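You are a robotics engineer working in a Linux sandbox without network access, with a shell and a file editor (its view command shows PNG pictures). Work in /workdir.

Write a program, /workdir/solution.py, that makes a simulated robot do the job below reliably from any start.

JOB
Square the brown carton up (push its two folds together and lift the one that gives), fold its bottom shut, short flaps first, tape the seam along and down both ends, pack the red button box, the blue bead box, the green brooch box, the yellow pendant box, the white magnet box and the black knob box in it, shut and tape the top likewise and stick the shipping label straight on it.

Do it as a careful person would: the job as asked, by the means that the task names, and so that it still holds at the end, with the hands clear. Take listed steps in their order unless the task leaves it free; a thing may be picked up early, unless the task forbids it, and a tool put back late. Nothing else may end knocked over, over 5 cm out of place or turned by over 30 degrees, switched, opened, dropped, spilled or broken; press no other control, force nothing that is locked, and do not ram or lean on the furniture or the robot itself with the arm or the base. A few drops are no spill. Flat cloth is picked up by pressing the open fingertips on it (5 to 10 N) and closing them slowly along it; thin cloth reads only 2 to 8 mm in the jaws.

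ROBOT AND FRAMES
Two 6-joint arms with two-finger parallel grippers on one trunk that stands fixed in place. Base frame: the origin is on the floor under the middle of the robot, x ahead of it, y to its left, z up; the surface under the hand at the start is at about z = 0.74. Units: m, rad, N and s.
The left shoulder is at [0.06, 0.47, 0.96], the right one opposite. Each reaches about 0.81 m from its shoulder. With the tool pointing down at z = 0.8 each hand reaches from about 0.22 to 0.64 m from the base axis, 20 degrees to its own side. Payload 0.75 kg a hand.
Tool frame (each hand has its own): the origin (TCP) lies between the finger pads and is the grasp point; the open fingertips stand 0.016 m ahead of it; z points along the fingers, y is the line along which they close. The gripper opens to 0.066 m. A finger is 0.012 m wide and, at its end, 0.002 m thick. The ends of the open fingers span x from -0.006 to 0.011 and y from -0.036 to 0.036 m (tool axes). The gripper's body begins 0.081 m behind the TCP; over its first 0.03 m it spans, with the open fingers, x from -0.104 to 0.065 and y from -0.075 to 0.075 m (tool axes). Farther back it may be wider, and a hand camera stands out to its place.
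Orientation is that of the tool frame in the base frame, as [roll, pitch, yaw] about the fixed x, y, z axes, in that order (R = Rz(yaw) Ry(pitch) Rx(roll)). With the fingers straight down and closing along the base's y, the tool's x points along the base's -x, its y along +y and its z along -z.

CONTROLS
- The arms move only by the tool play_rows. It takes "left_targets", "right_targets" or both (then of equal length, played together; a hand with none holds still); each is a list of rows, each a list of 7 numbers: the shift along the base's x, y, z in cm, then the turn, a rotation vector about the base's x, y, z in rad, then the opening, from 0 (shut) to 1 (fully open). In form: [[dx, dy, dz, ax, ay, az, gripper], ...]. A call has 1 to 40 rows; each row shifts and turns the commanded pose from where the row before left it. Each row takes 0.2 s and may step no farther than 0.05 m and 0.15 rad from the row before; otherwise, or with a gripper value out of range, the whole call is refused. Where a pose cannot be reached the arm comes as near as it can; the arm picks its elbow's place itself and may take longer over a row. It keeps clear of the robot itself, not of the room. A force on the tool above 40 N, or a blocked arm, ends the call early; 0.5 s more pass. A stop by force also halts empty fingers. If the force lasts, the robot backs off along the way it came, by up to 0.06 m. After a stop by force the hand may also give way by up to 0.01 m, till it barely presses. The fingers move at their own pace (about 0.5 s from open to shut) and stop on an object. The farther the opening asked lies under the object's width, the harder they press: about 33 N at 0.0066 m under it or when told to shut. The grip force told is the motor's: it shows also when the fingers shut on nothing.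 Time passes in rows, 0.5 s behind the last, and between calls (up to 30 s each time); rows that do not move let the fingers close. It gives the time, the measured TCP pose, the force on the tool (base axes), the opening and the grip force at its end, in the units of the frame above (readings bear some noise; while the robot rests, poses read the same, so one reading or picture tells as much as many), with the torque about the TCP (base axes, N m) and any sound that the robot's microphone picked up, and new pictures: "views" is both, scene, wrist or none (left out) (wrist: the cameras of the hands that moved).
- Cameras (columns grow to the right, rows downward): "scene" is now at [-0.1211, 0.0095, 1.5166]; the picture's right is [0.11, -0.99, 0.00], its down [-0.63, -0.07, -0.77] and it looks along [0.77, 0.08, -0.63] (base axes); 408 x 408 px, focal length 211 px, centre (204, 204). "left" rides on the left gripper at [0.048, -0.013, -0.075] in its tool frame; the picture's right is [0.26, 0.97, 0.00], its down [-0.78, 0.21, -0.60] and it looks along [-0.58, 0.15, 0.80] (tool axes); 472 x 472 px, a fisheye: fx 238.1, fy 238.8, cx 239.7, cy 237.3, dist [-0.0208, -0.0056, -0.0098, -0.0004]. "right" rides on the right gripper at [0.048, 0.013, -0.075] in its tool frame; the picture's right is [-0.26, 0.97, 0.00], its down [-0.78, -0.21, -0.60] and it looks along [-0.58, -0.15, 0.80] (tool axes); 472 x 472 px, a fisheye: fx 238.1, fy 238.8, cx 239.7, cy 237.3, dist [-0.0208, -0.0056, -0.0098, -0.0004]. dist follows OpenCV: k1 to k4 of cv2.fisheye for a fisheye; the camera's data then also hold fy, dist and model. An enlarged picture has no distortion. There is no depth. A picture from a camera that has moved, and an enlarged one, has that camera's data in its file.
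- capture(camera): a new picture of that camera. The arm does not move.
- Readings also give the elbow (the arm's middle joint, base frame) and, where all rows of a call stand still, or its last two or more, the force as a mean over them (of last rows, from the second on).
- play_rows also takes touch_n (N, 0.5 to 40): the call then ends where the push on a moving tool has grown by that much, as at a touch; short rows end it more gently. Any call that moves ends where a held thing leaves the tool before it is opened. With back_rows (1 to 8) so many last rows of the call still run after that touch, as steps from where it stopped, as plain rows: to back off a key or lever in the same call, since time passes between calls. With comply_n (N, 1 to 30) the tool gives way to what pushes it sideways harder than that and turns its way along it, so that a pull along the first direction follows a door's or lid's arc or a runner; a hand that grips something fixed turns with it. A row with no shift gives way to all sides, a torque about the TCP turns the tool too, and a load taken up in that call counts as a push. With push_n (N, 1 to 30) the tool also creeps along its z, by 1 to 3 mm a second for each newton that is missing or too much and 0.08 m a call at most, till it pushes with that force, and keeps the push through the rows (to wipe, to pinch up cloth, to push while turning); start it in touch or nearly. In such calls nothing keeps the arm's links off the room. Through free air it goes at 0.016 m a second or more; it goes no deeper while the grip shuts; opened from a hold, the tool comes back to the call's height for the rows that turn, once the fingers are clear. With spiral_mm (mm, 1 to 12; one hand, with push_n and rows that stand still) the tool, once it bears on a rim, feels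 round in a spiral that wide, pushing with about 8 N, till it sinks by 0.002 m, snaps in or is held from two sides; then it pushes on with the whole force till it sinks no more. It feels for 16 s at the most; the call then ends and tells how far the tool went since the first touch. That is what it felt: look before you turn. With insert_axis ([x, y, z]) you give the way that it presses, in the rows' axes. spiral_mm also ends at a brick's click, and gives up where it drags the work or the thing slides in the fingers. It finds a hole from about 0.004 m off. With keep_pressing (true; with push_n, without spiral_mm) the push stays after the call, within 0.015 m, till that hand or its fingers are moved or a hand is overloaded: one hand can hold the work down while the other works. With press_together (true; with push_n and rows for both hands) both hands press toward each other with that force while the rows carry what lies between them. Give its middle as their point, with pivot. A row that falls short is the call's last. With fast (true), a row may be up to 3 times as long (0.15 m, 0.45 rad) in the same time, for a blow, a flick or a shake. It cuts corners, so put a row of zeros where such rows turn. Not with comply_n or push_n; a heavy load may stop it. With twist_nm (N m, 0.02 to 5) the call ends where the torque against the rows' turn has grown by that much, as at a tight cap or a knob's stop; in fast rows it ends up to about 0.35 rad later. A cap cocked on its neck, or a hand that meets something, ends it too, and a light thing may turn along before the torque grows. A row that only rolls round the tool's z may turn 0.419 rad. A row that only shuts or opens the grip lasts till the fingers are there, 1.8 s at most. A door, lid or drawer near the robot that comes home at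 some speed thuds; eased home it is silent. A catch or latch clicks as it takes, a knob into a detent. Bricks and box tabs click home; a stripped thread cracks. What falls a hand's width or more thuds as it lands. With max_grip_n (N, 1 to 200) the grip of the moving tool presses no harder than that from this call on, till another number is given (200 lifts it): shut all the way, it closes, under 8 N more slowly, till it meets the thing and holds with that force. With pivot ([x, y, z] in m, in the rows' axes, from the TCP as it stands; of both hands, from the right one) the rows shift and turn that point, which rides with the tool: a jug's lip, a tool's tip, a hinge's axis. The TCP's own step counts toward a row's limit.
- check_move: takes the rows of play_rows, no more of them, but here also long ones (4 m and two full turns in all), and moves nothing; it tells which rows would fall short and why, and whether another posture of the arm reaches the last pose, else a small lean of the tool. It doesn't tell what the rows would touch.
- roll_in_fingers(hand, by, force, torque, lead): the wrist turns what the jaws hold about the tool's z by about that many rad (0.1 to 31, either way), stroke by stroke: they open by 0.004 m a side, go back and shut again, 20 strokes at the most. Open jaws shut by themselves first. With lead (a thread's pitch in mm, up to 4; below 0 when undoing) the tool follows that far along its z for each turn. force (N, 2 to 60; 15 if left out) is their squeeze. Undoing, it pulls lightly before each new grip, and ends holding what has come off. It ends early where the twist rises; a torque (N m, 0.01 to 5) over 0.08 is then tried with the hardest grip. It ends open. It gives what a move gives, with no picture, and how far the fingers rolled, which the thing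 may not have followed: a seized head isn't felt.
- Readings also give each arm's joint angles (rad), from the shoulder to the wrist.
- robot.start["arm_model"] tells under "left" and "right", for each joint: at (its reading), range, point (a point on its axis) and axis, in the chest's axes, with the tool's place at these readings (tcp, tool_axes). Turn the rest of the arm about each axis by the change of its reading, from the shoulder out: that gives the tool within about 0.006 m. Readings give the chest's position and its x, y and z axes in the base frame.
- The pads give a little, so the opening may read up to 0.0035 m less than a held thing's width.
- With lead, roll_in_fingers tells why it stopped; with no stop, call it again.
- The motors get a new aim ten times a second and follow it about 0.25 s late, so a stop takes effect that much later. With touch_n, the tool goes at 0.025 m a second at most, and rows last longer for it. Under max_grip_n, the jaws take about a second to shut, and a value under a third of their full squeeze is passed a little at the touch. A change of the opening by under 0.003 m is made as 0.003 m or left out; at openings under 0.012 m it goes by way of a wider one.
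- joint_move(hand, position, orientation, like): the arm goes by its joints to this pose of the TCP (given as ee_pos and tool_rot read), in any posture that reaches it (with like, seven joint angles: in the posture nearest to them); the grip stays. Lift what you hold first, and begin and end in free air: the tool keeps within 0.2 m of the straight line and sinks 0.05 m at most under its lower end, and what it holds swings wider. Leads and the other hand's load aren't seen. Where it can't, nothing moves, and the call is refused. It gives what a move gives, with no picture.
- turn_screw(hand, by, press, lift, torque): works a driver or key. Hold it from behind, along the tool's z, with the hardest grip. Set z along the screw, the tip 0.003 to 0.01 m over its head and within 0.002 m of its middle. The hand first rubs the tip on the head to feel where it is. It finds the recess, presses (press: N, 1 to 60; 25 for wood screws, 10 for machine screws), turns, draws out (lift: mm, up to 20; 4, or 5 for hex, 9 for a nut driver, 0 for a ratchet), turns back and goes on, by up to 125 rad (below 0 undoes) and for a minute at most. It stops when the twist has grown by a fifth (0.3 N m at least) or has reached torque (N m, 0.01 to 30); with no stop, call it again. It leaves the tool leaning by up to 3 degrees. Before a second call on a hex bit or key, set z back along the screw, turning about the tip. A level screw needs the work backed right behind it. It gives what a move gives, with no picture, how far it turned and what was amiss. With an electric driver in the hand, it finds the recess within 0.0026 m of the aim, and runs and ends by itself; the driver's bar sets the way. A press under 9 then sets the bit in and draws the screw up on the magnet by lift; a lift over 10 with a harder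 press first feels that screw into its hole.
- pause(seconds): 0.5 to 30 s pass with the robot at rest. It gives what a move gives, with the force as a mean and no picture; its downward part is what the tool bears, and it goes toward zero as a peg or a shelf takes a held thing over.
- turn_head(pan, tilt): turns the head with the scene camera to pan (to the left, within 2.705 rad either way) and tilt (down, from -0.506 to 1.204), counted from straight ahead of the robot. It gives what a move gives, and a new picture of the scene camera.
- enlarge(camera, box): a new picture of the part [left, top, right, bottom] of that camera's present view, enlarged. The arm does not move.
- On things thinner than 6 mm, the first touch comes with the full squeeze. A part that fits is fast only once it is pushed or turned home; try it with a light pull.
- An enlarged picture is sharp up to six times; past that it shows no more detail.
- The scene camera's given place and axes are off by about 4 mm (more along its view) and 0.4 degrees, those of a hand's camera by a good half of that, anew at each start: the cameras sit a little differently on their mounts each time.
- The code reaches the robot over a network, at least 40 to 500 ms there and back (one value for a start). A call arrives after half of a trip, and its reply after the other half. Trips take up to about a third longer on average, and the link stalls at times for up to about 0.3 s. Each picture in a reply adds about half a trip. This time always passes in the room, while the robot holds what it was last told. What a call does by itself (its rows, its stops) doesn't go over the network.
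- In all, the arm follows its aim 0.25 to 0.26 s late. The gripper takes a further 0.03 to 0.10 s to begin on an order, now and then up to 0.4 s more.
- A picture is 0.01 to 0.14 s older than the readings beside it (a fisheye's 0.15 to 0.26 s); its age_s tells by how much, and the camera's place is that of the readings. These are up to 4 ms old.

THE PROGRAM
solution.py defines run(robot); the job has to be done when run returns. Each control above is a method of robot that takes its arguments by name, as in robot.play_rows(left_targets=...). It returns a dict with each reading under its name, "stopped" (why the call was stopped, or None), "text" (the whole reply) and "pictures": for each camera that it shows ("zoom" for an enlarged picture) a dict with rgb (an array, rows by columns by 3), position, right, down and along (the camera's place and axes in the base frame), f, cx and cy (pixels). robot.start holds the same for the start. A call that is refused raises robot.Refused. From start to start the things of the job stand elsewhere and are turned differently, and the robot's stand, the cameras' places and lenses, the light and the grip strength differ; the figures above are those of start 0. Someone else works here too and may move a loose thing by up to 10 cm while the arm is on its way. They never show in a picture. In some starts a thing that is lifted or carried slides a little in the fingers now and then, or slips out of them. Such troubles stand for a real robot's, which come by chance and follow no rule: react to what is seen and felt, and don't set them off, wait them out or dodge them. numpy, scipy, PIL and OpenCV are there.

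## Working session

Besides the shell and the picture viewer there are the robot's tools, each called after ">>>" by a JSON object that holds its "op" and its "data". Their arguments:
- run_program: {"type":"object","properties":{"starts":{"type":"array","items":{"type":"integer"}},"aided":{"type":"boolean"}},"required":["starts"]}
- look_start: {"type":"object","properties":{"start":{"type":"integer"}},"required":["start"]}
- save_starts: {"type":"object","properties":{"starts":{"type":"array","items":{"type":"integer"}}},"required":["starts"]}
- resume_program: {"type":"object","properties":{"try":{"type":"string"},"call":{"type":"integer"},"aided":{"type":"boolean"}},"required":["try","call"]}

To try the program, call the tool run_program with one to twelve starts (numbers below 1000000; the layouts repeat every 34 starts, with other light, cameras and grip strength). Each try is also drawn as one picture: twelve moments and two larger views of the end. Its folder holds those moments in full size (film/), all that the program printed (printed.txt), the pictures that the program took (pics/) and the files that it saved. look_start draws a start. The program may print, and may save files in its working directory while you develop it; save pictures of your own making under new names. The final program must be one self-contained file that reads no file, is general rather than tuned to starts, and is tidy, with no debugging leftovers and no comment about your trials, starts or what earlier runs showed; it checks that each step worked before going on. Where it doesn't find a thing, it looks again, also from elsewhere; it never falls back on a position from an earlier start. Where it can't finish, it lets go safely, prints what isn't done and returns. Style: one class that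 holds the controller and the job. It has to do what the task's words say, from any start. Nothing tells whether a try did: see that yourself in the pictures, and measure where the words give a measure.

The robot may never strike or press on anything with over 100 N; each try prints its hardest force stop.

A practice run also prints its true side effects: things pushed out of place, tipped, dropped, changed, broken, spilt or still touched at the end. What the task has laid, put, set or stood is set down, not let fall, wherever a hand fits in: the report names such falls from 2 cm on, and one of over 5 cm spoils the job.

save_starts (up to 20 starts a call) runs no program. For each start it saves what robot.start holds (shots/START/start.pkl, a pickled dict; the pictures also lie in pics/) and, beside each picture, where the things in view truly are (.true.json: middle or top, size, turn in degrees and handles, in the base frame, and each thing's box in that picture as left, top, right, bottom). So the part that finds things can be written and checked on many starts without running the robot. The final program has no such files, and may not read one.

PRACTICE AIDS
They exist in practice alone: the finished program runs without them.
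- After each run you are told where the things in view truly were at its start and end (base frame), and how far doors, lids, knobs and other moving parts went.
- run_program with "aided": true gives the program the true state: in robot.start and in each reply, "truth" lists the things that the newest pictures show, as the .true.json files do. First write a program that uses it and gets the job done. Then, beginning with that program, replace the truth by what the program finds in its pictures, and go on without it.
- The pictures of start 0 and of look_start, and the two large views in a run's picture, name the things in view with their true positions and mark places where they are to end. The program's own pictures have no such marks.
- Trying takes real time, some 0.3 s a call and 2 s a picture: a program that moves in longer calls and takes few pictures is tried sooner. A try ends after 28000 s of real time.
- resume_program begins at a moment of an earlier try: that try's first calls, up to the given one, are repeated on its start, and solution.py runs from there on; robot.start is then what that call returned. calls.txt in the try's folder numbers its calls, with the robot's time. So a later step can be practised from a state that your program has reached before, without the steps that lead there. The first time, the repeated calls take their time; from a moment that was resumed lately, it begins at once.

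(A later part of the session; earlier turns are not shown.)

```bash
cd /workdir && cat > dev/t5.py <<'E'
import re,glob,sys
for f in sorted(sum((glob.glob(f'/workdir/runs/{p}*/log.txt') for p in sys.argv[1:]),[])):
    L=open(f).read().split('\n')
    for i,l in enumerate(L):
        if 'crease_left_flap' in l and '/push' in l:
            prev=[x for x in L[:i] if 'LOOK' in x and 'carton' in x]
            if not prev: continue
            prev=prev[-1]
            r=[x for x in L[:i] if re.search(r' r\[',x)][-1]
            nxt=[x for x in L[i:] if 'LOOK' in x][0]
            rx=int(re.search(r' r\[ *(-?\d+)',r).group(1)); lx=int(re.search(r' l\[ *(-?\d+)',l).group(1))
            th=re.search(r'(inv|upr) .* phi(\d+) th(\d+)',prev).groups()
            print(f.split('/')[-2], th, 'd',rx-lx, re.search(r'e\[.*?\] F\[.*?\]',l).group(0), re.search(r'th\d+ f\[.*?\] q[\d.]+ off \[.*?\]',nxt).group(0), (re.search(r'-?\d+ -?\d+ ... tf\[.*?\]',nxt) or [''])[0])
E
python3 dev/t5.py 084 086 087 090 091 092 | grep inv\'
```

```text
084_start0 ('inv', '90', '84') d 20 e[ 1 -1  5] F[ 1 -2  4] th88 f[-1 58 -4  0] q0.26 off [-4  1] 1 0 inv tf[-2 58  0  0]
084_start10 ('inv', '90', '86') d 21 e[ 1 -1  3] F[ 2 -2  6] th88 f[-1 60  0 -1] q0.25 off [-2  2] -1 1 inv tf[-1 59  0  0]
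084_start11 ('inv', '90', '83') d 21 e[ 2 -1  5] F[ 1 -3  5] th88 f[-2 58  1  0] q0.29 off [0 3] -0 0 inv tf[ 0 58 -1  0]
084_start12 ('inv', '90', '83') d 21 e[ 2 -1  4] F[ 1 -3  6] th87 f[ 0 58 -3  0] q0.28 off [-2  1] -0 -0 inv tf[-2 58  0  0]
084_start2 ('inv', '90', '86') d 21 e[ 1 -1  7] F[ 1 -2  6] th90 f[-1 56  0  0] q0.25 off [-2  4] -3 2 inv tf[ 0 54  0  0]
084_start3 ('inv', '93', '82') d 30 e[-1 -4  7] F[-1 -2 13] th90 f[-1 43  0 24] q0.18 off [  4 -22] 1 -9 inv tf[ 0  4 -1  0]
084_start3 ('inv', '88', '84') d 17 e[ 1 -2  4] F[ 0 -2  5] th89 f[ 0 57  0  0] q0.28 off [ 0 11] -0 0 inv tf[ 1 55  0  0]
084_start5 ('inv', '90', '85') d 19 e[ 0 -1  6] F[ 1 -2  6] th88 f[-2 56 -1  0] q0.28 off [-1  2] -0 0 inv tf[ 0 56  0  0]
084_start7 ('inv', '91', '88') d 21 e[ 1 -2  5] F[ 1 -3  6] th90 f[ 0 57 -1  0] q0.29 off [0 0] -0 0 inv tf[ 0 57  0  0]
084_start8 ('inv', '90', '84') d 21 e[ 1 -2  6] F[ 2 -2  6] th89 f[-2 57  1  0] q0.27 off [-1  1] -1 2 inv tf[ 0 56 -1  0]
084_start9 ('inv', '90', '88') d 20 e[ 1 -3  6] F[ 2 -3  7] th88 f[-2 57  0  0] q0.29 off [1 1] 0 0 inv tf[ 0 57 -1  0]
086_start2 ('inv', '90', '84') d 19 e[ 1 -1  2] F[ 2 -3  7] th88 f[-4 59  0 -1] q0.27 off [-1  3] -1 1 inv tf[-1 57 -1  0]
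086_start3 ('inv', '90', '84') d 23 e[-2 -1  3] F[ 1 -3  5] th88 f[-3 60  1  0] q0.27 off [-1  4] -1 1 inv tf[-1 58 -1  0]
086_start47 ('inv', '90', '86') d 18 e[2 0 6] F[ 2 -2  6] th88 f[-2 57  0  0] q0.27 off [-1  3] 0 0 inv tf[ 0 57 -1  0]
086_start48 ('inv', '90', '84') d 21 e[-2 -3  4] F[ 1 -2  6] th88 f[ 1 57 -2  0] q0.28 off [-2  1] 0 0 inv tf[ 0 57 -1  0]
086_start50 ('inv', '91', '82') d 24 e[ 2 -2  4] F[ 2 -2  6] th88 f[-2 58  0  0] q0.27 off [1 3] 0 0 inv tf[ 0 57 -1  0]
086_start7 ('inv', '90', '85') d 19 e[ 1 -1  4] F[ 2 -2  6] th88 f[ 0 58 -2  0] q0.29 off [1 3] -0 1 inv tf[ 0 58 -1  0]
087_start36 ('inv', '90', '86') d 20 e[ 0 -2  3] F[ 0 -3  6] th90 f[ 0 58 -2  0] q0.30 off [ 1 -4] -1 -0 inv tf[ 0 59  0  0]
087_start40 ('inv', '91', '82') d 24 e[ 1 -2  6] F[ 2 -2  7] th88 f[-2 57  2 -1] q0.28 off [2 3] -1 0 inv tf[ 0 56  0  0]
087_start41 ('inv', '90', '84') d 18 e[ 2 -2  6] F[ 1 -2  5] th92 f[-1 56  0  1] q0.29 off [ 3 -6] 0 -1 inv tf[ 0 57  0  0]
087_start45 ('inv', '90', '84') d 21 e[ 0 -1  6] F[ 2 -2  6] th90 f[ 0 58  0  0] q0.27 off [-1  0] -0 0 inv tf[ 0 57 -1  0]
087_start46 ('inv', '90', '84') d 21 e[ 0 -3  7] F[ 1 -2  6] th88 f[ 0 56 -1 -1] q0.29 off [-2  3] -1 1 inv tf[-2 56  0  0]
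087_start51 ('inv', '91', '83') d 25 e[ 0 -1  4] F[ 2 -2  5] th89 f[ 0 58 -1 -1] q0.25 off [-2  4] -1 2 inv tf[ 0 57  0  0]
087_start52 ('inv', '90', '85') d 19 e[1 0 6] F[ 2 -1  6] th88 f[-1 60  0  0] q0.27 off [3 3] 0 1 inv tf[ 0 58  0  0]
090_start102 ('inv', '91', '82') d 26 e[0 1 6] F[ 1 -2  6] th90 f[ 0 56 -1  0] q0.27 off [-1 -4] 2 -2 inv tf[ 0 57  0  0]
090_start103 ('inv', '90', '85') d 19 e[ 1 -1  4] F[ 0 -3  6] th90 f[-1 59  0 -1] q0.24 off [-1  2] -2 2 inv tf[-1 57 -1  0]
090_start106 ('inv', '90', '82') d 21 e[ 3 -3  9] F[ 2 -2  5] th89 f[ 0 56  0 10] q0.25 off [-2  4] -1 2 inv tf[ 0 54  0  0]
090_start108 ('inv', '90', '84') d 19 e[ 2 -1  5] F[ 1 -3  6] th88 f[-1 58  0 -1] q0.28 off [-1  5] -2 1 inv tf[ 0 57 -1  0]
090_start110 ('inv', '90', '82') d 24 e[ 1 -1  5] F[ 2 -2  6] th90 f[ 1 58  0  0] q0.24 off [-2  4] -2 2 inv tf[ 0 57 -1  0]
090_start116 ('inv', '90', '84') d 13 e[  9 -11  39] F[ 4 -7 20] th86 f[-2 34 -2 -1] q0.28 off [-4  8] -1 0 inv tf[-1 34 -1  0]
090_start116 ('inv', '90', '86') d 19 e[2 1 3] F[ 2 -2  5] th88 f[ 0 57 -1  0] q0.29 off [-1  4] 1 -1 inv tf[ 0 58  0  0]
090_start41 ('inv', '90', '86') d 20 e[ 1 -1  7] F[ 1 -2  5] th90 f[ 0 58  0 -1] q0.28 off [-2  4] -2 2 inv tf[ 0 57 -1  0]
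090_start45 ('inv', '89', '84') d 20 e[-1 -2  7] F[ 2 -2  7] th89 f[ 2 57 -1  0] q0.27 off [-3  3] -1 2 inv tf[ 0 56 -1  0]
090_start47 ('inv', '90', '81') d 27 e[-1 -2  6] F[ 1 -1  6] th92 f[-2 56  0  0] q0.27 off [ 3 -3] 0 -0 inv tf[ 0 56 -1  0]
090_start49 ('inv', '90', '86') d 21 e[-1  2  5] F[ 1 -2  6] th87 f[-2 58  0 -2] q0.26 off [4 2] 0 -0 inv tf[ 0 58  0  0]
091_start110 ('inv', '90', '82') d 19 e[ 3 -3  5] F[ 1 -2  6] th88 f[-1 57 -2 -1] q0.26 off [-4  5] -1 1 inv tf[-2 57 -1  0]
091_start110 ('inv', '87', '89') d 14 e[0 0 3] F[ 1 -3  4] th88 f[12 80 -1  9] q0.27 off [1 5] 0 -0 inv tf[ 8 83  2 58]
091_start136 ('inv', '90', '83') d 22 e[ 0 -3  4] F[ 2 -2  5] th88 f[-1 56 -2  0] q0.27 off [-3  5] 0 0 inv tf[-1 56  0  0]
091_start137 ('inv', '90', '85') d 20 e[ 1 -1  6] F[ 2 -2  5] th88 f[ 2 55 -2  0] q0.30 off [-1  3] 0 0 inv tf[ 0 55  0  0]
091_start137 ('inv', '88', '90') d 15 e[2 0 5] F[ 1 -2  6] th88 f[13 80  0  8] q0.27 off [-1  3] -0 -0 inv tf[ 8 84  2 57]
091_start139 ('inv', '90', '91') d 22 e[-1 -1  6] F[ 0 -2  7] th88 f[-2 59  0 -1] q0.30 off [ 0 -2] -1 1 inv tf[ 0 58 -1  0]
091_start141 ('inv', '91', '84') d 21 e[ 1 -2  5] F[ 2 -2  7] th88 f[-2 57  0  0] q0.26 off [2 4] -1 0 inv tf[ 0 57  0  0]
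091_start141 ('inv', '89', '90') d 19 e[ 1 -2  3] F[ 2 -4  5] th88 f[10 80  0 23] q0.23 off [2 1] -1 1 inv tf[ 9 85  1 61]
091_start141 ('inv', '90', '90') d 19 e[ 1 -2  5] F[ 1 -3  5] th88 f[ 8 80  2 22] q0.26 off [4 2] 0 -0 inv tf[ 9 85  2 62]
091_start141 ('inv', '89', '90') d 19 e[0 0 1] F[ 2 -3  6] th88 f[13 80  3  6] q0.25 off [-1  2] -1 0 inv tf[14 86  2 71]
091_start143 ('inv', '90', '83') d 19 e[ 2 -2  5] F[ 1 -3  7] th88 f[-2 58  0  0] q0.28 off [1 0] -0 0 inv tf[ 0 58 -1  0]
091_start143 ('inv', '86', '90') d 12 e[ 1 -1  6] F[ 1 -3  6] th88 f[ 7 80  4 22] q0.25 off [4 0] -1 -0 inv tf[ 8 82  2 60]
091_start143 ('inv', '86', '90') d 12 e[ 1 -3  3] F[ 1 -3  5] th88 f[11 67 12  6] q0.16 off [-4  7] 0 -2 inv tf[ 5 64  6 61]
091_start143 ('inv', '89', '90') d 18 e[0 0 4] F[ 2 -3  6] th90 f[ 5 75  3 23] q0.28 off [-1 -1] -0 0 inv tf[ 7 73  1 61]
091_start145 ('inv', '89', '86') d 19 e[ 0 -2  6] F[ 1 -3  6] th88 f[ 0 57 -4  0] q0.30 off [0 1] -0 1 inv tf[ 0 57 -1  0]
091_start148 ('inv', '89', '84') d 17 e[ 2 -2 10] F[ 1 -3  6] th90 f[ 1 57 -3 -1] q0.28 off [-4  3] -1 2 inv tf[-2 54  0  0]
091_start152 ('inv', '90', '85') d 18 e[ 2 -3  9] F[ 2 -1  7] th89 f[-1 56 -3 12] q0.27 off [-1  3] 0 2 inv tf[-2 54 -1  0]
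091_start152 ('inv', '89', '90') d 19 e[-1  0  4] F[ 2 -3  5] th88 f[13 80 -2  8] q0.28 off [-1  2] 0 -0 inv tf[ 9 84  2 61]
091_start152 ('inv', '93', '90') d 23 e[ 2 -1  5] F[ 1 -2  6] th88 f[26 70 -4  7] q0.21 off [-6 -4] 1 -1 inv tf[ 6 71  4 61]
091_start152 ('inv', '90', '90') d 19 e[ 1 -2  2] F[ 1 -2  6] th90 f[ 8 66  4 11] q0.28 off [1 0] 1 -0 inv tf[ 6 68  5 62]
091_start153 ('inv', '90', '86') d 19 e[ 1 -2  6] F[ 0 -2  6] th88 f[-2 56 -1  0] q0.26 off [1 2] 1 0 inv tf[-1 57  0  0]
091_start153 ('inv', '89', '90') d 17 e[ 1 -1  4] F[-1 -1  5] th90 f[ 7 60 -2 11] q0.28 off [ 1 -1] 1 -0 inv tf[ 5 61  1 58]
091_start155 ('inv', '89', '78') d 29 e[ 1 -2  5] F[ 0 -2  6] th88 f[-1 59  0 -1] q0.28 off [1 3] 0 1 inv tf[ 0 58 -1  0]
091_start47 ('inv', '91', '82') d 26 e[ 0 -3  9] F[ 1 -2 13] th93 f[-2 30  2  2] q0.21 off [  6 -20] 0 -6 inv tf[0 2 0 0]
091_start47 ('inv', '90', '93') d 19 e[1 0 6] F[ 1 -2  5] th90 f[-1 60  0 -1] q0.25 off [-3  0] -2 2 inv tf[-1 58 -1  0]
092_start110 ('inv', '90', '82') d 23 e[ 1 -2  3] F[ 2 -3  6] th88 f[-1 58 -2  0] q0.26 off [-7  5] -0 0 inv tf[-2 57 -1  0]
092_start136 ('inv', '90', '84') d 20 e[ 1 -1  5] F[ 2 -3  6] th88 f[ 0 57 -2  0] q0.28 off [-3  2] 0 1 inv tf[ 0 56  0  0]
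092_start155 ('inv', '90', '85') d 21 e[-1 -1  5] F[ 1 -3  6] th88 f[-1 60  0 -1] q0.27 off [0 3] 0 1 inv tf[ 0 58  0  0]
092_start47 ('inv', '90', '82') d 27 e[-1 -4  9] F[ 1 -2 11] th90 f[  1  78  22 -11] q0.16 off [ 32 -93] 2 -39 inv tf[0 2 0 0]
092_start47 ('inv', '90', '91') d 23 e[-3  1  5] F[ 1 -2  5] th90 f[ 1 56 -2 -1] q0.26 off [ 2 -2] 2 -1 inv tf[ 0 58 -1 -1]
```

```bash
cd /workdir && cat src/c_vision.py; cat dev/vis.py
```

```text
# ---------------------------------------------------------------- finding things
# A thing is found by laying the edges of its shape, some blocks and rings, on those of a picture.

DIRECTIONS, FAINT = 12, 0.11
# The twelve edges of a unit block: the axis each runs along and the side of the block it is on.
EDGE_AXES = np.repeat(np.eye(3), 4, 0)
EDGE_SIDES = np.array([np.roll((0, a, b), axis) for axis in range(3) for a, b in product((1, -1), repeat=2)])


def with_edges(view, in_the_way):
    """The view with a map of edge strength for each direction, blank where some blocks hide the picture."""
    clear = np.ones(view.rgb.shape[:2], np.uint8)
    for part in in_the_way:
        points = skin([part], 0.02)
        points = points[(points - view.position) @ view.axes[:, 2] > 0.01]
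        if len(points):
            cv2.fillConvexPoly(clear, cv2.convexHull(project(view, points)[0].astype(np.int32)), 0)
    clear = cv2.erode(clear, np.ones((11, 11)))
    shade = np.log(view.rgb.astype(np.float32) + 25)
    shade = cv2.GaussianBlur(3 * shade - 2 * shade.mean(2, keepdims=True), (0, 0), 1.1)
    down, right = np.gradient(shade, axis=(0, 1))
    rows, columns = np.indices((13, 13)) - 6
    edges = []
    for angle in np.arange(DIRECTIONS + 1) * 180 / DIRECTIONS:
        c, s = float(cos(angle)), float(sin(angle))
        streak = np.exp(-((c * columns + s * rows) / 4.5) ** 2 - ((c * rows - s * columns) / 0.8) ** 2)
        slope = norm(cv2.filter2D(c * down - s * right, -1, streak / streak.sum()))
        strength = slope / (slope + 0.05)
        edges.append((strength - cv2.blur(strength, (25, 25))) * clear)
    return changed(view, edges=np.array(edges), clear=clear, screens=[])


def seen_from(eye, points, blocks):
    """Which points no block hides."""
    centres, axes, halves = stacked(blocks)
    start = (eye - centres)[:, None] @ axes
    ray = (points - eye) @ axes + 1e-9
    middle, half = -start / ray, np.abs(np.maximum(halves[:, None] - 0.0007, 0) / ray)
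    return ((middle - half).max(2) >= np.minimum((middle + half).min(2), 1)).all(0)


def outline(shape, view, pixels, screens=()):
    """The edges of a shape that can be seen, as the middles and the spans of pieces so many pixels long."""
    (blocks, rings), eye = shape, view.position
    centres, axes, halves = stacked(blocks)
    spacing = pixels * norm(centres.mean(0) - eye) / view.focal[0]
    facing = (EDGE_SIDES * ((eye - centres)[:, None] @ axes) > halves[:, None]).any(2)
    middles = (centres[:, None] + (EDGE_SIDES * halves[:, None]) @ axes.transpose(0, 2, 1))[facing]
    spans = ((2 * EDGE_AXES * halves[:, None]) @ axes.transpose(0, 2, 1))[facing]
    counts = np.round(norm(spans) / spacing).astype(int)
    edge = np.repeat(np.arange(len(counts)), counts)
    spans = spans[edge] / counts[edge, None]
    middles = middles[edge] + (np.arange(len(edge)) - (np.cumsum(counts) - (counts + 1) / 2)[edge])[:, None] * spans
    for centre, own, radius in (ring for ring in rings if (eye - ring[0]) @ ring[1][:, 2] > 0):
        angles = np.linspace(0, 360, int(2 * np.pi * radius / spacing) + 9)
        corners = centre + radius * np.c_[cos(angles), sin(angles)] @ own[:, :2].T
        middles, spans = np.r_[middles, (corners[1:] + corners[:-1]) / 2], np.r_[spans, np.diff(corners, axis=0)]
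    seen = seen_from(eye, middles, [*blocks, *screens])
    return middles[seen], spans[seen]


def behind(view, shapes):
    """The view with known shapes as screens, and blank along the edges that they account for."""
    clear, screens = view.clear.copy(), [part for blocks, _ in shapes for part in blocks]
    for shape in shapes:
        pixels, inside = project(view, outline(shape, view, 2, screens)[0])
        for pixel in pixels[inside].round().astype(int).tolist():
            cv2.circle(clear, pixel, 2, 0, -1)
    return changed(view, edges=view.edges * clear, clear=clear, screens=screens)


def edge_cells(view, middles, spans):
    """Where pieces of edge lie in the view's edge maps, their spans in pixels and whether they show."""
    pixels, inside = project(view, middles)
    runs = project(view, middles + spans)[0] - pixels
    direction = np.arctan2(runs[..., 1], runs[..., 0]) / np.pi % 1 * DIRECTIONS
    return np.stack([direction, *pixels.T[::-1] * inside]), runs, inside


def match(view, shape):
    """How much speaks for a shape, and the mean edge strength on its outline; edges that coincide count once."""
    cells, runs, inside = edge_cells(view, *outline(shape, view, 10, view.screens))
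    shown = inside & (view.clear[tuple(cells[1:].round().astype(int))] > 0)
    cells, runs = cells[:, shown], runs[shown] @ (1, 1j) + 1e-6
    places, lengths = cells[2] + 1j * cells[1], np.abs(runs)
    apart = (places[:, None] - places) / runs
    twins = (np.maximum(1 - np.abs(apart.real), 0) * np.maximum(1 - np.abs(apart.imag) * lengths / 6, 0)
             * (runs[:, None] / runs * lengths / lengths[:, None]).real ** 2)
    weights = np.sqrt(lengths) / twins.sum(1)
    total = weights @ map_coordinates(view.edges, cells, order=1)
    return total - FAINT * weights.sum(), total / (weights.sum() + 10)


def likely_places(view, thing, shape_of, slack, swing, step):
    """The thing shifted and turned over a grid: its places with their scores, best first and apart."""
    middles, spans = outline(shape_of(thing), view, 15)
    reach = np.abs(middles - thing.centre)[:, :2].max()
    blur = 1 + int(step * view.focal[0] / norm(middles.mean(0) - view.position))
    edges = np.array([cv2.dilate(layer, np.ones((blur | 1,) * 2)) for layer in view.edges])
    line = np.arange(-int(slack / step), int(slack / step) + 1) * step
    shifts = np.array([(x, y, 0) for x, y in product(line, line)])
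    turns = np.linspace(-swing, swing, 2 * int(np.radians(swing) * reach / step) + 1) if swing else [0]
    scores = []
    for turn in turns:
        points = (middles - thing.centre) @ rot_z(turn).T + thing.centre
        direction = edge_cells(view, points, spans @ rot_z(turn).T)[0][0].round().astype(int)
        pixels, inside = project(view, points + shifts[:, None])
        columns, rows = (pixels.T * inside.T + 0.5).astype(int)
        scores.append((edges[direction, rows.T, columns.T] * inside).mean(1))
    turns, scores = np.array(turns)[np.argmax(scores, 0)], np.max(scores, 0)
    while scores.max() > -1:
        best = scores.argmax()
        yield scores[best], changed(thing, centre=thing.centre + shifts[best], phi=thing.phi + turns[best])
        scores[norm(shifts - shifts[best]) < 0.02] = -1


def climb(score, values, steps):
    """Change one value at a time, in ever smaller steps, as long as the score grows."""
    best = score(values)
    for scale in (1, 1, 0.5, 0.25):
        for change in np.diag(scale * steps)[steps > 0]:
            for sign in (1, -1):
                before = best
                for _ in range(4):
                    trial = score(values + sign * change)
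                    if trial <= best:
                        break
                    best, values = trial, values + sign * change
                if best > before:
                    break
    return values


def colours_at(view, points):
    pixels = project(view, points)[0].astype(np.float32).reshape(1, -1, 2)
    return cv2.remap(view.rgb, pixels, None, cv2.INTER_LINEAR).reshape(points.shape) + 1.0


def box_name(view, box):
    """Which box it is by the colour of its lid; None if it has no bright sticker."""
    top = box.centre + BOX_HALF[2] * UP
    spokes = np.array([level_axes(box.phi + angle)[0] for angle in range(45, 405, 15)])
    lid = np.median([colours_at(view, top + radius * spokes[::6]) for radius in (0.027, 0.029, 0.031)], (0, 1))
    white = np.percentile(colours_at(view, top + 0.018 * spokes), 70, 0)
    if white.min() < min(1.3 * np.median(view.rgb.min(2)), 200):
        return None
    misses = lid / white - list(BOXES.values())
    return list(BOXES)[norm(misses - 0.8 * misses.mean(1, keepdims=True)).argmin()]


def gun_shape(origin, axes):
    """The handle, and the rims of the roll, its hub and its cap."""
    return (placed([block((-0.148, -0.027, -0.014), (-0.023, -0.007, 0.014))], origin, axes),
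            [(origin + axes @ (GUN_ROLL + height * UP), np.sign(height) * axes, radius)
             for height, radius in ((0.024, 0.055), (0.024, 0.037), (0.03, 0.0145), (-0.024, 0.055), (-0.024, 0.037))])


def loose_shape(thing):
    centre, axes = thing.centre, axes_of(thing)
    if thing.name == GUN:
        return gun_shape(centre, axes)
    if thing.name == LABEL:
        return [(centre, axes, LABEL_HALF)], []
    lid, tray = block((-0.026, -0.026, 0.003), BOX_HALF), block((-0.025, -0.025, -0.017), (0.025, 0.025, 0.008))
    sticker_shows = min(BOXES[thing.name]) < 0.9
    return placed([lid, tray], centre, axes), sticker_shows * [(centre + BOX_HALF[2] * axes[:, 2], axes, 0.0225)]


def good_fits(view, guesses, shape_of, slack, swing, step):
    """The thing where it fits best near each of the guesses, with the `quality` of that fit; best first."""
    def polished(thing):
        def moved(change):
            return changed(thing, centre=thing.centre + step / 2 * vec(*change[:2], 0), phi=thing.phi + 3 * change[2])

        fit = moved(minimize(lambda change: -match(view, shape_of(moved(change)))[0], np.zeros(3), method='Nelder-Mead',
                             options={'initial_simplex': np.eye(4, 3) - 0.25, 'xatol': 0.1, 'fatol': 0.1}).x)
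        return changed(fit, quality=match(view, shape_of(fit))[1])

    fits = [polished(next(likely_places(view, guess, shape_of, slack, swing, step))[1]) for guess in guesses]
    return sorted((fit for fit in fits if fit.quality > {GUN: 0.16, LABEL: 0.27}.get(fit.name, 0.15)),
                  key=lambda fit: -fit.quality)


def fit_loose(view, thing, slack):
    """A box, the gun or the label within so much of where it is expected, or None."""
    if slack < 0.03:
        return next(iter(good_fits(view, [thing], loose_shape, slack, 15, 0.002)), None)
    places = (place for _, place in likely_places(view, thing, loose_shape, slack, 45, 0.005) if place.centre[0] < FARTHEST)
    fits = good_fits(view, islice(places, 16 if thing.name in BOXES else 4), loose_shape, 0.009, 15, 0.002)
    fits = [fit for i, fit in enumerate(fits) if all(norm(fit.centre - better.centre) > 0.045 for better in fits[:i])]
    return next((fit for fit in fits if fit.name not in BOXES or box_name(view, fit) == fit.name), None)


def ways_to_lie(thing):
    """The thing on each side that it can rest on, turned by quarters where that changes its look."""
    rests = [np.eye(3), rot_x(180)]
    if thing.name == GUN:
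        ways = product(rests + [rot_y(-21) @ rot_x(-90), rot_y(-7) @ rot_x(90)], range(0, 360, 90))
    else:
        ways = [*product(rests, [0]), *product([rot_x(90)], range(0, 360, 90))]
    return [resting(changed(thing, rest=rest, phi=phi), (TABLE + BOARD) / 2) for rest, phi in ways]


def fit_fallen(looks, thing, obstacles):
    """The likeliest way for a box or the gun to lie among some blocks, with the `quality` of that fit.

    Each look is a view with the place around which, and how far, to search it; all must agree."""
    def evidence(guess):
        buried = np.mean(distances(guess.centre + core @ axes_of(guess).T, obstacles) < 0.002)
        astray = max(0, min(norm(guess.centre - place) for _, place, _ in looks) - 0.15)
        return sum(match(view, loose_shape(guess))[0] for view, _, _ in looks) - 100 * (buried + astray)

    def at_best_height(guess, eye):
        ray = (eye - guess.centre) / (eye - guess.centre)[2]
        return max((changed(guess, centre=guess.centre + rise * ray) for rise in np.arange(-0.006, 0.045, 0.009)), key=evidence)

    def polished(guess):
        def moved(change):
            return changed(guess, centre=guess.centre + change[:3], phi=guess.phi + change[3],
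                           rest=rot_x(change[4]) @ rot_y(change[5]) @ guess.rest)

        steps = np.repeat((0.004, 4 if thing.name == GUN else 9), 3)
        return moved(climb(lambda change: evidence(moved(change)), np.zeros(6), steps))

    core = skin([(centre, axes, half - 0.009) for centre, axes, half in blocks_of(loose(thing.name, 0 * UP))], 0.012)
    guesses = [at_best_height(guess, view.position)
               for view, place, slack in looks for way in ways_to_lie(changed(thing, centre=place))
               for _, guess in islice(likely_places(view, way, loose_shape, slack, 45, 0.008 if thing.name == GUN else 0.005),
                                      2 if thing.name == GUN else 7)]
    best = polished(max(map(polished, sorted(guesses, key=evidence)[-10:]), key=evidence))
    return changed(best, quality=evidence(best))


def fit_held_gun(view, position, tool):
    """The gun's origin and axes in the frame of the hand, or None.

    The gun can slide and tilt between the jaws; its weight may also twist it a little for the time being."""
    def frame(gun, twist):
        axes = rot_z(gun.phi) @ jaws
        return gun.centre - axes @ (vec(0.013, 0, 0.024) + rot_z(twist) @ GUN_GRIP - GUN_GRIP), axes @ rot_z(twist)

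    jaws = rot_x(90)
    view = changed(view, position=(view.position - position) @ tool @ jaws, axes=(tool @ jaws).T @ view.axes)
    guesses = [SimpleNamespace(name=GUN, centre=rot_z(tilt) @ vec(0.053 + slid, -0.033, 0.017), phi=tilt, twist=twist)
               for tilt, (twist, slid) in product((22, 34, 46, 58), ((0, 0), (-3, 0), (0, 0.03)))]
    for fit in good_fits(view, guesses, lambda gun: gun_shape(*frame(gun, gun.twist)), 0.018, 6, 0.002):
        origin, axes = frame(fit, 0)
        return SimpleNamespace(origin=jaws @ origin, axes=jaws @ axes)
    return None


def carton_shape(carton):
    return carton_blocks(carton), []


def fit_carton(view, expected, slack, theta_slack, flap_slack):
    """The carton whose place, squareness and flaps fit best within so much of those expected.

    Its floor may be hidden by boxes. A spread flap shows little, so it takes more to count as moved."""
    def carton(values):
        return changed(expected, centre=vec(*values[:2], 0), phi=values[2], theta=values[3], flaps=list(values[4:]))

    def evidence(guess):
        contents = [(guess.centre + TABLE * UP, rot_z(guess.phi), vec(0.085, 0.063, 0.042))] * (guess.stance == UPRIGHT)
        return match(changed(view, screens=contents), carton_shape(guess))

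    def score(values):
        if (np.abs(values[3:] - (expected.theta, *expected.flaps)) > (theta_slack, *[flap_slack] * 4)).any() or values[3] < 1.9:
            return -np.inf
        doubts = np.where(np.less(expected.flaps, -25), 0.25, 0.03)
        return evidence(carton(values))[0] - doubts @ np.abs(values[4:] - expected.flaps)

    thetas = [expected.theta] + [theta for theta in range(2, 110, 7) if 5 < abs(theta - expected.theta) < theta_slack]
    step = np.clip(slack / 6, 0.004, 0.008)
    places = sorted((place for theta in thetas for place in islice(likely_places(
        view, changed(expected, theta=theta), carton_shape, slack, min(45, 400 * slack), step), 2)), key=lambda place: -place[0])
    fits = []
    for rough, place in places[:3]:
        if rough > 0.85 * places[0][0] or not fits:
            values = vec(*place.centre[:2], place.phi, place.theta, *place.flaps)
            values = climb(score, values, vec(0.003, 0.003, 1.5, 2 * (theta_slack > 0), 0, 0, 0, 0))
            if flap_slack:
                for flap, angle in enumerate(expected.flaps):
                    angles = np.arange(angle - flap_slack, min(angle + flap_slack, 92), 3)
                    values = max((values + (a - angle) * np.eye(8)[4 + flap] for a in angles), key=score)
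                values = climb(score, values, vec(0.002, 0.002, 1, 2 * (theta_slack > 0), 3, 3, 3, 3))
            fits.append(values)
    found = carton(max(fits, key=score))
    return changed(found, quality=evidence(found)[1])
import sys,pickle,glob,time; sys.path.insert(0,'/workdir')
import solution as S
from solution import *
cv2.setNumThreads(1)
def load(run): return pickle.load(open(f'/workdir/runs/{run}/data.pkl','rb'))
def raw(e,k=0):
    v=e['views'][k]; return changed(v,rgb=cv2.imdecode(v.rgb,1))
def view_of(e,k=0,noload=False):
    body=[b for h in SIDE for b in (e['body'][h][:11]+e['body'][h][-1:] if noload else e['body'][h])]
    return with_edges(raw(e,k),body)
def draw(v,*shapes,k=2):
    im=cv2.resize(v.rgb[...,::-1],None,fx=k,fy=k,interpolation=cv2.INTER_CUBIC)
    if hasattr(v,'clear'): im[cv2.resize(v.clear,None,fx=k,fy=k)==0,0]=160
    for sh,col in zip(shapes,((0,255,0),(255,0,255))):
        m,s=outline(sh,v,10); a,b=project(v,m-.2*s)[0],project(v,m+.2*s)[0]
        for p,q in zip(a,b): cv2.line(im,tuple(int(x) for x in ((p+.5)*k-.5).round()),tuple(int(x) for x in ((q+.5)*k-.5).round()),col,1)
    return im
def sheet(ims,n=3):
    ims=[cv2.resize(i,ims[0].shape[1::-1]) for i in ims]; n=min(n,len(ims))
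    while len(ims)%n: ims.append(ims[0]*0)
    cv2.imwrite('/workdir/v.png',np.vstack([np.hstack(ims[i:i+n]) for i in range(0,len(ims),n)]))
```

```bash
cd /workdir && cat src/a_base.py
```

```text
"""Squares up a flat carton, tapes its bottom, packs six boxes, tapes its top and labels it.

Lengths are in metres, joint angles in radians and all other angles in degrees.
A waypoint is (position, axes, opening), where None keeps what the hand has.
A block is (centre, axes, half sizes); things and arms are modelled as lists of blocks.
The carton's length lies along u, at the heading phi; v is level and points to the right of u.
"""
from contextlib import suppress
from itertools import islice, product, takewhile
from types import SimpleNamespace

import cv2
import numpy as np
from scipy.ndimage import map_coordinates
from scipy.optimize import minimize
from scipy.spatial.transform import Rotation

LEFT, RIGHT = 'left', 'right'
SIDE = {LEFT: 1, RIGHT: -1}
UP = np.array([0.0, 0.0, 1.0])

TABLE, BOARD, FEEDER = 0.74, 0.752, 0.827
# Things are sought up to this x; behind it stands the leaflet, whose drawings look like them.
FARTHEST = 0.62
LENGTH, WIDTH, HEIGHT, FLAP, CARD = 0.21, 0.15, 0.096, 0.075, 0.004
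LYING, INVERTED, UPRIGHT = 'lying', 'inverted', 'upright'
RIM = {INVERTED: 0.912, UPRIGHT: 0.839}
TAPING_HEADING = 149
NEAR_FLAP, LEFT_FLAP, FAR_FLAP, RIGHT_FLAP = range(4)
GUN, LABEL = 'tape gun', 'shipping label'
# The boxes in their order, with the colours of their lids as shares of the white of their stickers.
BOXES = {'red button box': (0.75, 0.28, 0.24), 'blue bead box': (0.29, 0.45, 0.72),
         'green brooch box': (0.34, 0.57, 0.38), 'yellow pendant box': (0.92, 0.77, 0.22),
         'white magnet box': (0.97, 0.98, 1.0), 'black knob box': (0.23, 0.23, 0.23)}
BOX_HALF = np.array([0.026, 0.026, 0.017])
# The places in the carton as (column, row), in the order in which they are filled.
SLOTS, COLUMN, ROW = [(column, row) for row in (1, -1) for column in (1, -1, 0)], 0.056, 0.036
LABEL_HALF, LABEL_ASIDE = np.array([0.057, 0.038, 0.0003]), -0.026
# Places on the tape gun: x runs toward its nose and z up, as it lies on its board.
GUN_GRIP = np.array([-0.038, -0.017, -0.009])
GUN_ROLL = np.array([0.038, 0.0105, 0.0])
GUN_ROLLER = np.array([0.141, -0.051, 0.0])
GUN_HALF_HEIGHT = 0.029
# How far the fingers lean toward the gun's nose, for the arm to reach all of the seam.
GUN_LEAN = {INVERTED: 26, UPRIGHT: 32}


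# ---------------------------------------------------------------- geometry

def vec(*parts):
    return np.array(parts, float)


def norm(a):
    return np.linalg.norm(a, axis=-1)


def unit(a):
    return a / (norm(a)[..., None] + 1e-12)


def sin(angle):
    return np.sin(np.radians(angle))


def cos(angle):
    return np.cos(np.radians(angle))


def wrap(angle, period=360):
    return (angle + period / 2) % period - period / 2


def rot_x(angle):
    c, s = cos(angle), sin(angle)
    return np.array([[1, 0, 0], [0, c, -s], [0, s, c]])


def rot_y(angle):
    c, s = cos(angle), sin(angle)
    return np.array([[c, 0, s], [0, 1, 0], [-s, 0, c]])


def rot_z(angle):
    c, s = cos(angle), sin(angle)
    return np.array([[c, -s, 0], [s, c, 0], [0, 0, 1]])


def turn_of(matrix):
    return Rotation.from_matrix(matrix).as_rotvec()


def turned(rotation_vector):
    return Rotation.from_rotvec(rotation_vector).as_matrix()


def heading_of(direction):
    return np.degrees(np.arctan2(direction[1], direction[0]))


def level_axes(phi):
    return vec(cos(phi), sin(phi), 0), vec(sin(phi), -cos(phi), 0)


def aim(heading, lean, roll=0):
    """Axes of a tool whose fingers lean from straight down toward a heading."""
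    return rot_z(heading) @ rot_y(180 - lean) @ rot_z(roll)


def tip(point, axes, opening):
    """Waypoint that puts the middle of the fingertips at a point."""
    return point - 0.016 * axes[:, 2], axes, opening


def tip_corner(point, axes):
    """Waypoint that puts the leading corners of the open fingertips at a point."""
    return point - axes @ vec(-0.006, 0, 0.016), axes, 0.8


def listed(left, right):
    """The hands that have a waypoint or a list of them, each with a list."""
    return {hand: route if isinstance(route, list) else [route]
            for hand, route in ((LEFT, left), (RIGHT, right)) if route is not None}


def block(low, high):
    low, high = vec(*low), vec(*high)
    return (low + high) / 2, np.eye(3), np.abs(high - low) / 2


def placed(blocks, origin, axes):
    return [(origin + axes @ centre, axes @ own, half) for centre, own, half in blocks]


def stacked(blocks):
    return [np.array(part) for part in zip(*blocks)]


def skin(blocks, spacing=0.025):
    """Points spread over blocks."""
    points = []
    for centre, axes, half in blocks:
        steps = [np.linspace(-h, h, int(2 * h / spacing) + 2) for h in half]
        points.append(centre + np.stack(np.meshgrid(*steps), -1).reshape(-1, 3) @ axes.T)
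    return np.vstack(points)


def distances(points, blocks):
    centres, axes, halves = stacked(blocks)
    local = (points[None] - centres[:, None]) @ axes
    return norm(np.maximum(np.abs(local) - halves[:, None], 0)).min(0)


def clearance(points, blocks):
    return distances(points, blocks).min()


def gap_between(blocks, others):
    """The least gap between a block and one of the others; of each pair it is the widest along a face or edge normal."""
    first, second = (stacked(side) for side in zip(*product(blocks, others)))
    edges = np.concatenate([first[1], second[1]], 2).transpose(0, 2, 1)
    normals = np.concatenate([edges, unit(np.cross(edges[:, :3, None], edges[:, None, 3:]).reshape(-1, 9, 3))], 1)
    reach = np.abs(normals @ edges.transpose(0, 2, 1)) @ np.c_[first[2], second[2]][..., None]
    return (np.abs(normals @ (first[0] - second[0])[..., None]) - reach).max(1).min()


# ---------------------------------------------------------------- the things

ROOM = [block((0.25, -0.9, 0.6), (1.0, 0.9, TABLE)),
        block((-0.2, -0.7, 0.6), (0.18, 0.7, 0.83)),
        block((0.68, -0.3, TABLE), (0.8, 0.35, 1.0))]


def changed(thing, **changes):
    return SimpleNamespace(**{**vars(thing), **changes})


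def loose(name, centre, phi=0):
    """A box, the gun or the label; `rest` tells how it is tipped, as it may be after a fall."""
    return SimpleNamespace(name=name, centre=centre, phi=phi, rest=np.eye(3), home=None, lost_at=None)


def axes_of(thing):
    return rot_z(thing.phi) @ thing.rest


def placed_thing(thing, origin, phi):
    return changed(thing, centre=origin + rot_z(phi) @ thing.centre, phi=thing.phi + phi)


def same_place(thing, before):
    return norm(thing.centre - before.centre) < 0.012 and abs(wrap(thing.phi - before.phi, 90)) < 6


def carton_blocks(carton):
    """The four walls, the four flaps of the end that is worked on, and those of the other end."""
    u, v = level_axes(carton.phi)
    if carton.stance == LYING:
        across, end, height = UP, -v, TABLE + CARD + WIDTH / 2 * sin(carton.theta)
    else:
        across, end, height = v, UP, RIM[carton.stance] - HEIGHT / 2
    middle = carton.centre + height * UP
    slant = sin(carton.theta) * across - cos(carton.theta) * u
    facing = cos(carton.theta) * across + sin(carton.theta) * u
    sides = [(-WIDTH / 2 * slant, u, -across), (LENGTH / 2 * u, slant, facing),
             (WIDTH / 2 * slant, u, across), (-LENGTH / 2 * u, slant, -facing)]
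    blocks = [(middle + place + CARD / 2 * out, np.c_[along, end, out],
               vec(WIDTH if i % 2 else LENGTH, HEIGHT, CARD) / 2)
              for i, (place, along, out) in enumerate(sides)]
    for way, angles in ((end, carton.flaps), (-end, [90 * (carton.stance == UPRIGHT)] * 4)):
        for i, ((place, along, out), angle) in enumerate(zip(sides, angles)):
            hinge = middle + place + CARD / 2 * out + (HEIGHT / 2 - i % 2 * CARD) * way
            reach, face = cos(angle) * way - sin(angle) * out, cos(angle) * out + sin(angle) * way
            blocks.append((hinge + FLAP / 2 * reach, np.c_[along, reach, face],
                           vec(WIDTH - 0.01 if i % 2 else LENGTH - 0.006, FLAP, CARD) / 2))
    return blocks


def gun_blocks(origin, axes):
    """The handle, the roll and the nose."""
    return placed([block((-0.1535, -0.028, -0.016), (-0.024, -0.006, 0.016)),
                   *[(GUN_ROLL, rot_z(a), vec(0.051, 0.021, GUN_HALF_HEIGHT)) for a in (0, 45, 90, 135)],
                   block((0.09, -0.063, -0.029), (0.153, -0.02, 0.029))], origin, axes)


def blocks_of(thing):
    """The room that a box, the gun or the label on its feeder takes up."""
    if thing.name == GUN:
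        return gun_blocks(thing.centre, axes_of(thing))
    feeder = block((-0.033, -0.06, BOARD - FEEDER), (0.087, 0.06, -0.001))
    return placed([feeder if thing.name == LABEL else block(-BOX_HALF, BOX_HALF)], thing.centre, axes_of(thing))


def resting(thing, height):
    """The thing raised or lowered till it rests on a level surface."""
    return changed(thing, centre=thing.centre + (height - skin(blocks_of(thing))[:, 2].min()) * UP)


# ---------------------------------------------------------------- the arms

JOINT_LOW = vec(-3.054, -1.815, 0.035, -3.054, -1.8326, -3.054)
JOINT_HIGH = vec(3.054, 1.2217, 3.1067, 3.054, 2.199, 3.054)
UPPER_ARM, FOREARM, HAND, FULL_OPENING = vec(0.0596, 0, 0.3), 0.3, 0.2, 0.066
HAND_BLOCKS = [block((-0.028, -0.078, -0.1), (0.028, 0.078, -0.075)),
               block((0.028, -0.025, -0.095), (0.065, 0.025, -0.07)),
               block((-0.118, -0.026, -0.14), (-0.065, 0.026, -0.093)),
               block((-0.065, -0.015, -0.14), (0, 0.015, -0.11)),
               block((-0.03, -0.03, -0.2), (0.03, 0.03, -0.1))]


def linkage(arm, q):
    """The tool's position and axes, the elbow, the wrist and the forearm's axes."""
    a = np.degrees(q) * vec(-arm.side, 1, 1, -arm.side, 1, -arm.side)
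    upper = rot_z(a[0]) @ rot_y(a[1])
    elbow = arm.shoulder + upper @ UPPER_ARM
    fore = upper @ rot_y(a[2]) @ rot_z(a[3])
    wrist = elbow + FOREARM * fore[:, 2]
    tool = fore @ rot_y(a[4]) @ rot_z(a[5])
    return wrist + HAND * tool[:, 2], tool, elbow, wrist, fore


def forward(arm, q):
    return linkage(arm, q)[:2]


def inverse(arm, position, axes, near=None):
    """Joint angles of a pose, those closest to `near` if it is given; None if out of reach."""
    wrist = position - HAND * axes[:, 2] - arm.shoulder
    upper, crook = norm(UPPER_ARM), np.arctan2(UPPER_ARM[0], UPPER_ARM[2])
    stretch = (wrist @ wrist - upper ** 2 - FOREARM ** 2) / (2 * upper * FOREARM)
    if abs(stretch) > 1:
        return None
    bend, pan = np.arccos(stretch), np.arctan2(wrist[1], wrist[0])
    pitch = np.arctan2(norm(wrist[:2]), wrist[2]) - np.arctan2(FOREARM * np.sin(bend), upper + FOREARM * stretch)
    m = (rot_z(np.degrees(pan)) @ rot_y(np.degrees(pitch + bend))).T @ axes
    q = vec(-arm.side * pan, pitch - crook, bend + crook, -arm.side * np.arctan2(m[1, 2], m[0, 2]),
            np.arccos(np.clip(m[2, 2], -1, 1)), -arm.side * np.arctan2(m[2, 1], -m[2, 0]))
    if near is not None:
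        twins = [near + wrap(t - near, 2 * np.pi) for t in (q, q * vec(1, 1, 1, 1, -1, 1) + np.pi * vec(0, 0, 0, 1, 0, 1))]
        q = min(twins, key=lambda t: np.abs(t - near).sum())
    return q


def in_range(q):
    return q is not None and bool(np.all(q > JOINT_LOW) and np.all(q < JOINT_HIGH))


def command_for(arm, q, drift):
    """The pose to order so that the soft joints, last moved the way of `drift`, come to rest at q."""
    _, tool, elbow, wrist, fore = linkage(arm, q)
    level = rot_z(np.degrees(-arm.side * q[0]))[:, 1]
    axles = np.array([0 * UP, level, level, -arm.side * fore[:, 2], fore[:, 1], -arm.side * tool[:, 2]])

    def moment(lever):
        return axles @ vec(-lever[1], lever[0], 0)

    upper = moment(elbow - arm.shoulder) * vec(0, 1, 0, 0, 0, 0)
    lower = moment(wrist - elbow) * vec(0, 1, 1, 0, 0, 0)
    own = 25.4 * upper + 17.8 * lower + moment(tool @ vec(-0.15, 0, 1.1))
    gun = arm.laden * (upper + lower + moment(tool @ vec(0.04, -0.018, 0.235)))
    friction = vec(3.7, 8.4, 6.2, 2.7, 4.6, 4.2) + vec(0, 1.3, 0.6, 2.7, 0.5, 0) * np.abs(own + 4 * gun)
    sag = vec(0, 2.4, 1.1, 6.6, 2.5, 68) * own + vec(0, 17.3, 8.7, 110, 38, 540) * gun
    return forward(arm, q + (drift * friction - sag) / 1000 - arm.offset)


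def hand_blocks(opening):
    """The gripper in its own frame; each finger is three blocks that taper toward the tip."""
    gap = FULL_OPENING / 2 * opening
    fingers = [block((-wide, s * gap, back), (wide, s * (gap + thick), front))
               for s in (1, -1)
               for wide, thick, back, front in ((0.008, 0.006, -0.006, 0.016), (0.017, 0.014, -0.03, -0.006),
                                                (0.027, 0.024, -0.075, -0.03))]
    return HAND_BLOCKS + fingers


def arm_blocks(arm, q, opening, load=()):
    position, tool, elbow, wrist, fore = linkage(arm, q)
    forearm = ((elbow + wrist) / 2, fore, vec(0.025, 0.04, FOREARM / 2 + 0.025))
    return placed(hand_blocks(opening) + list(load), position, tool) + [forearm]
```

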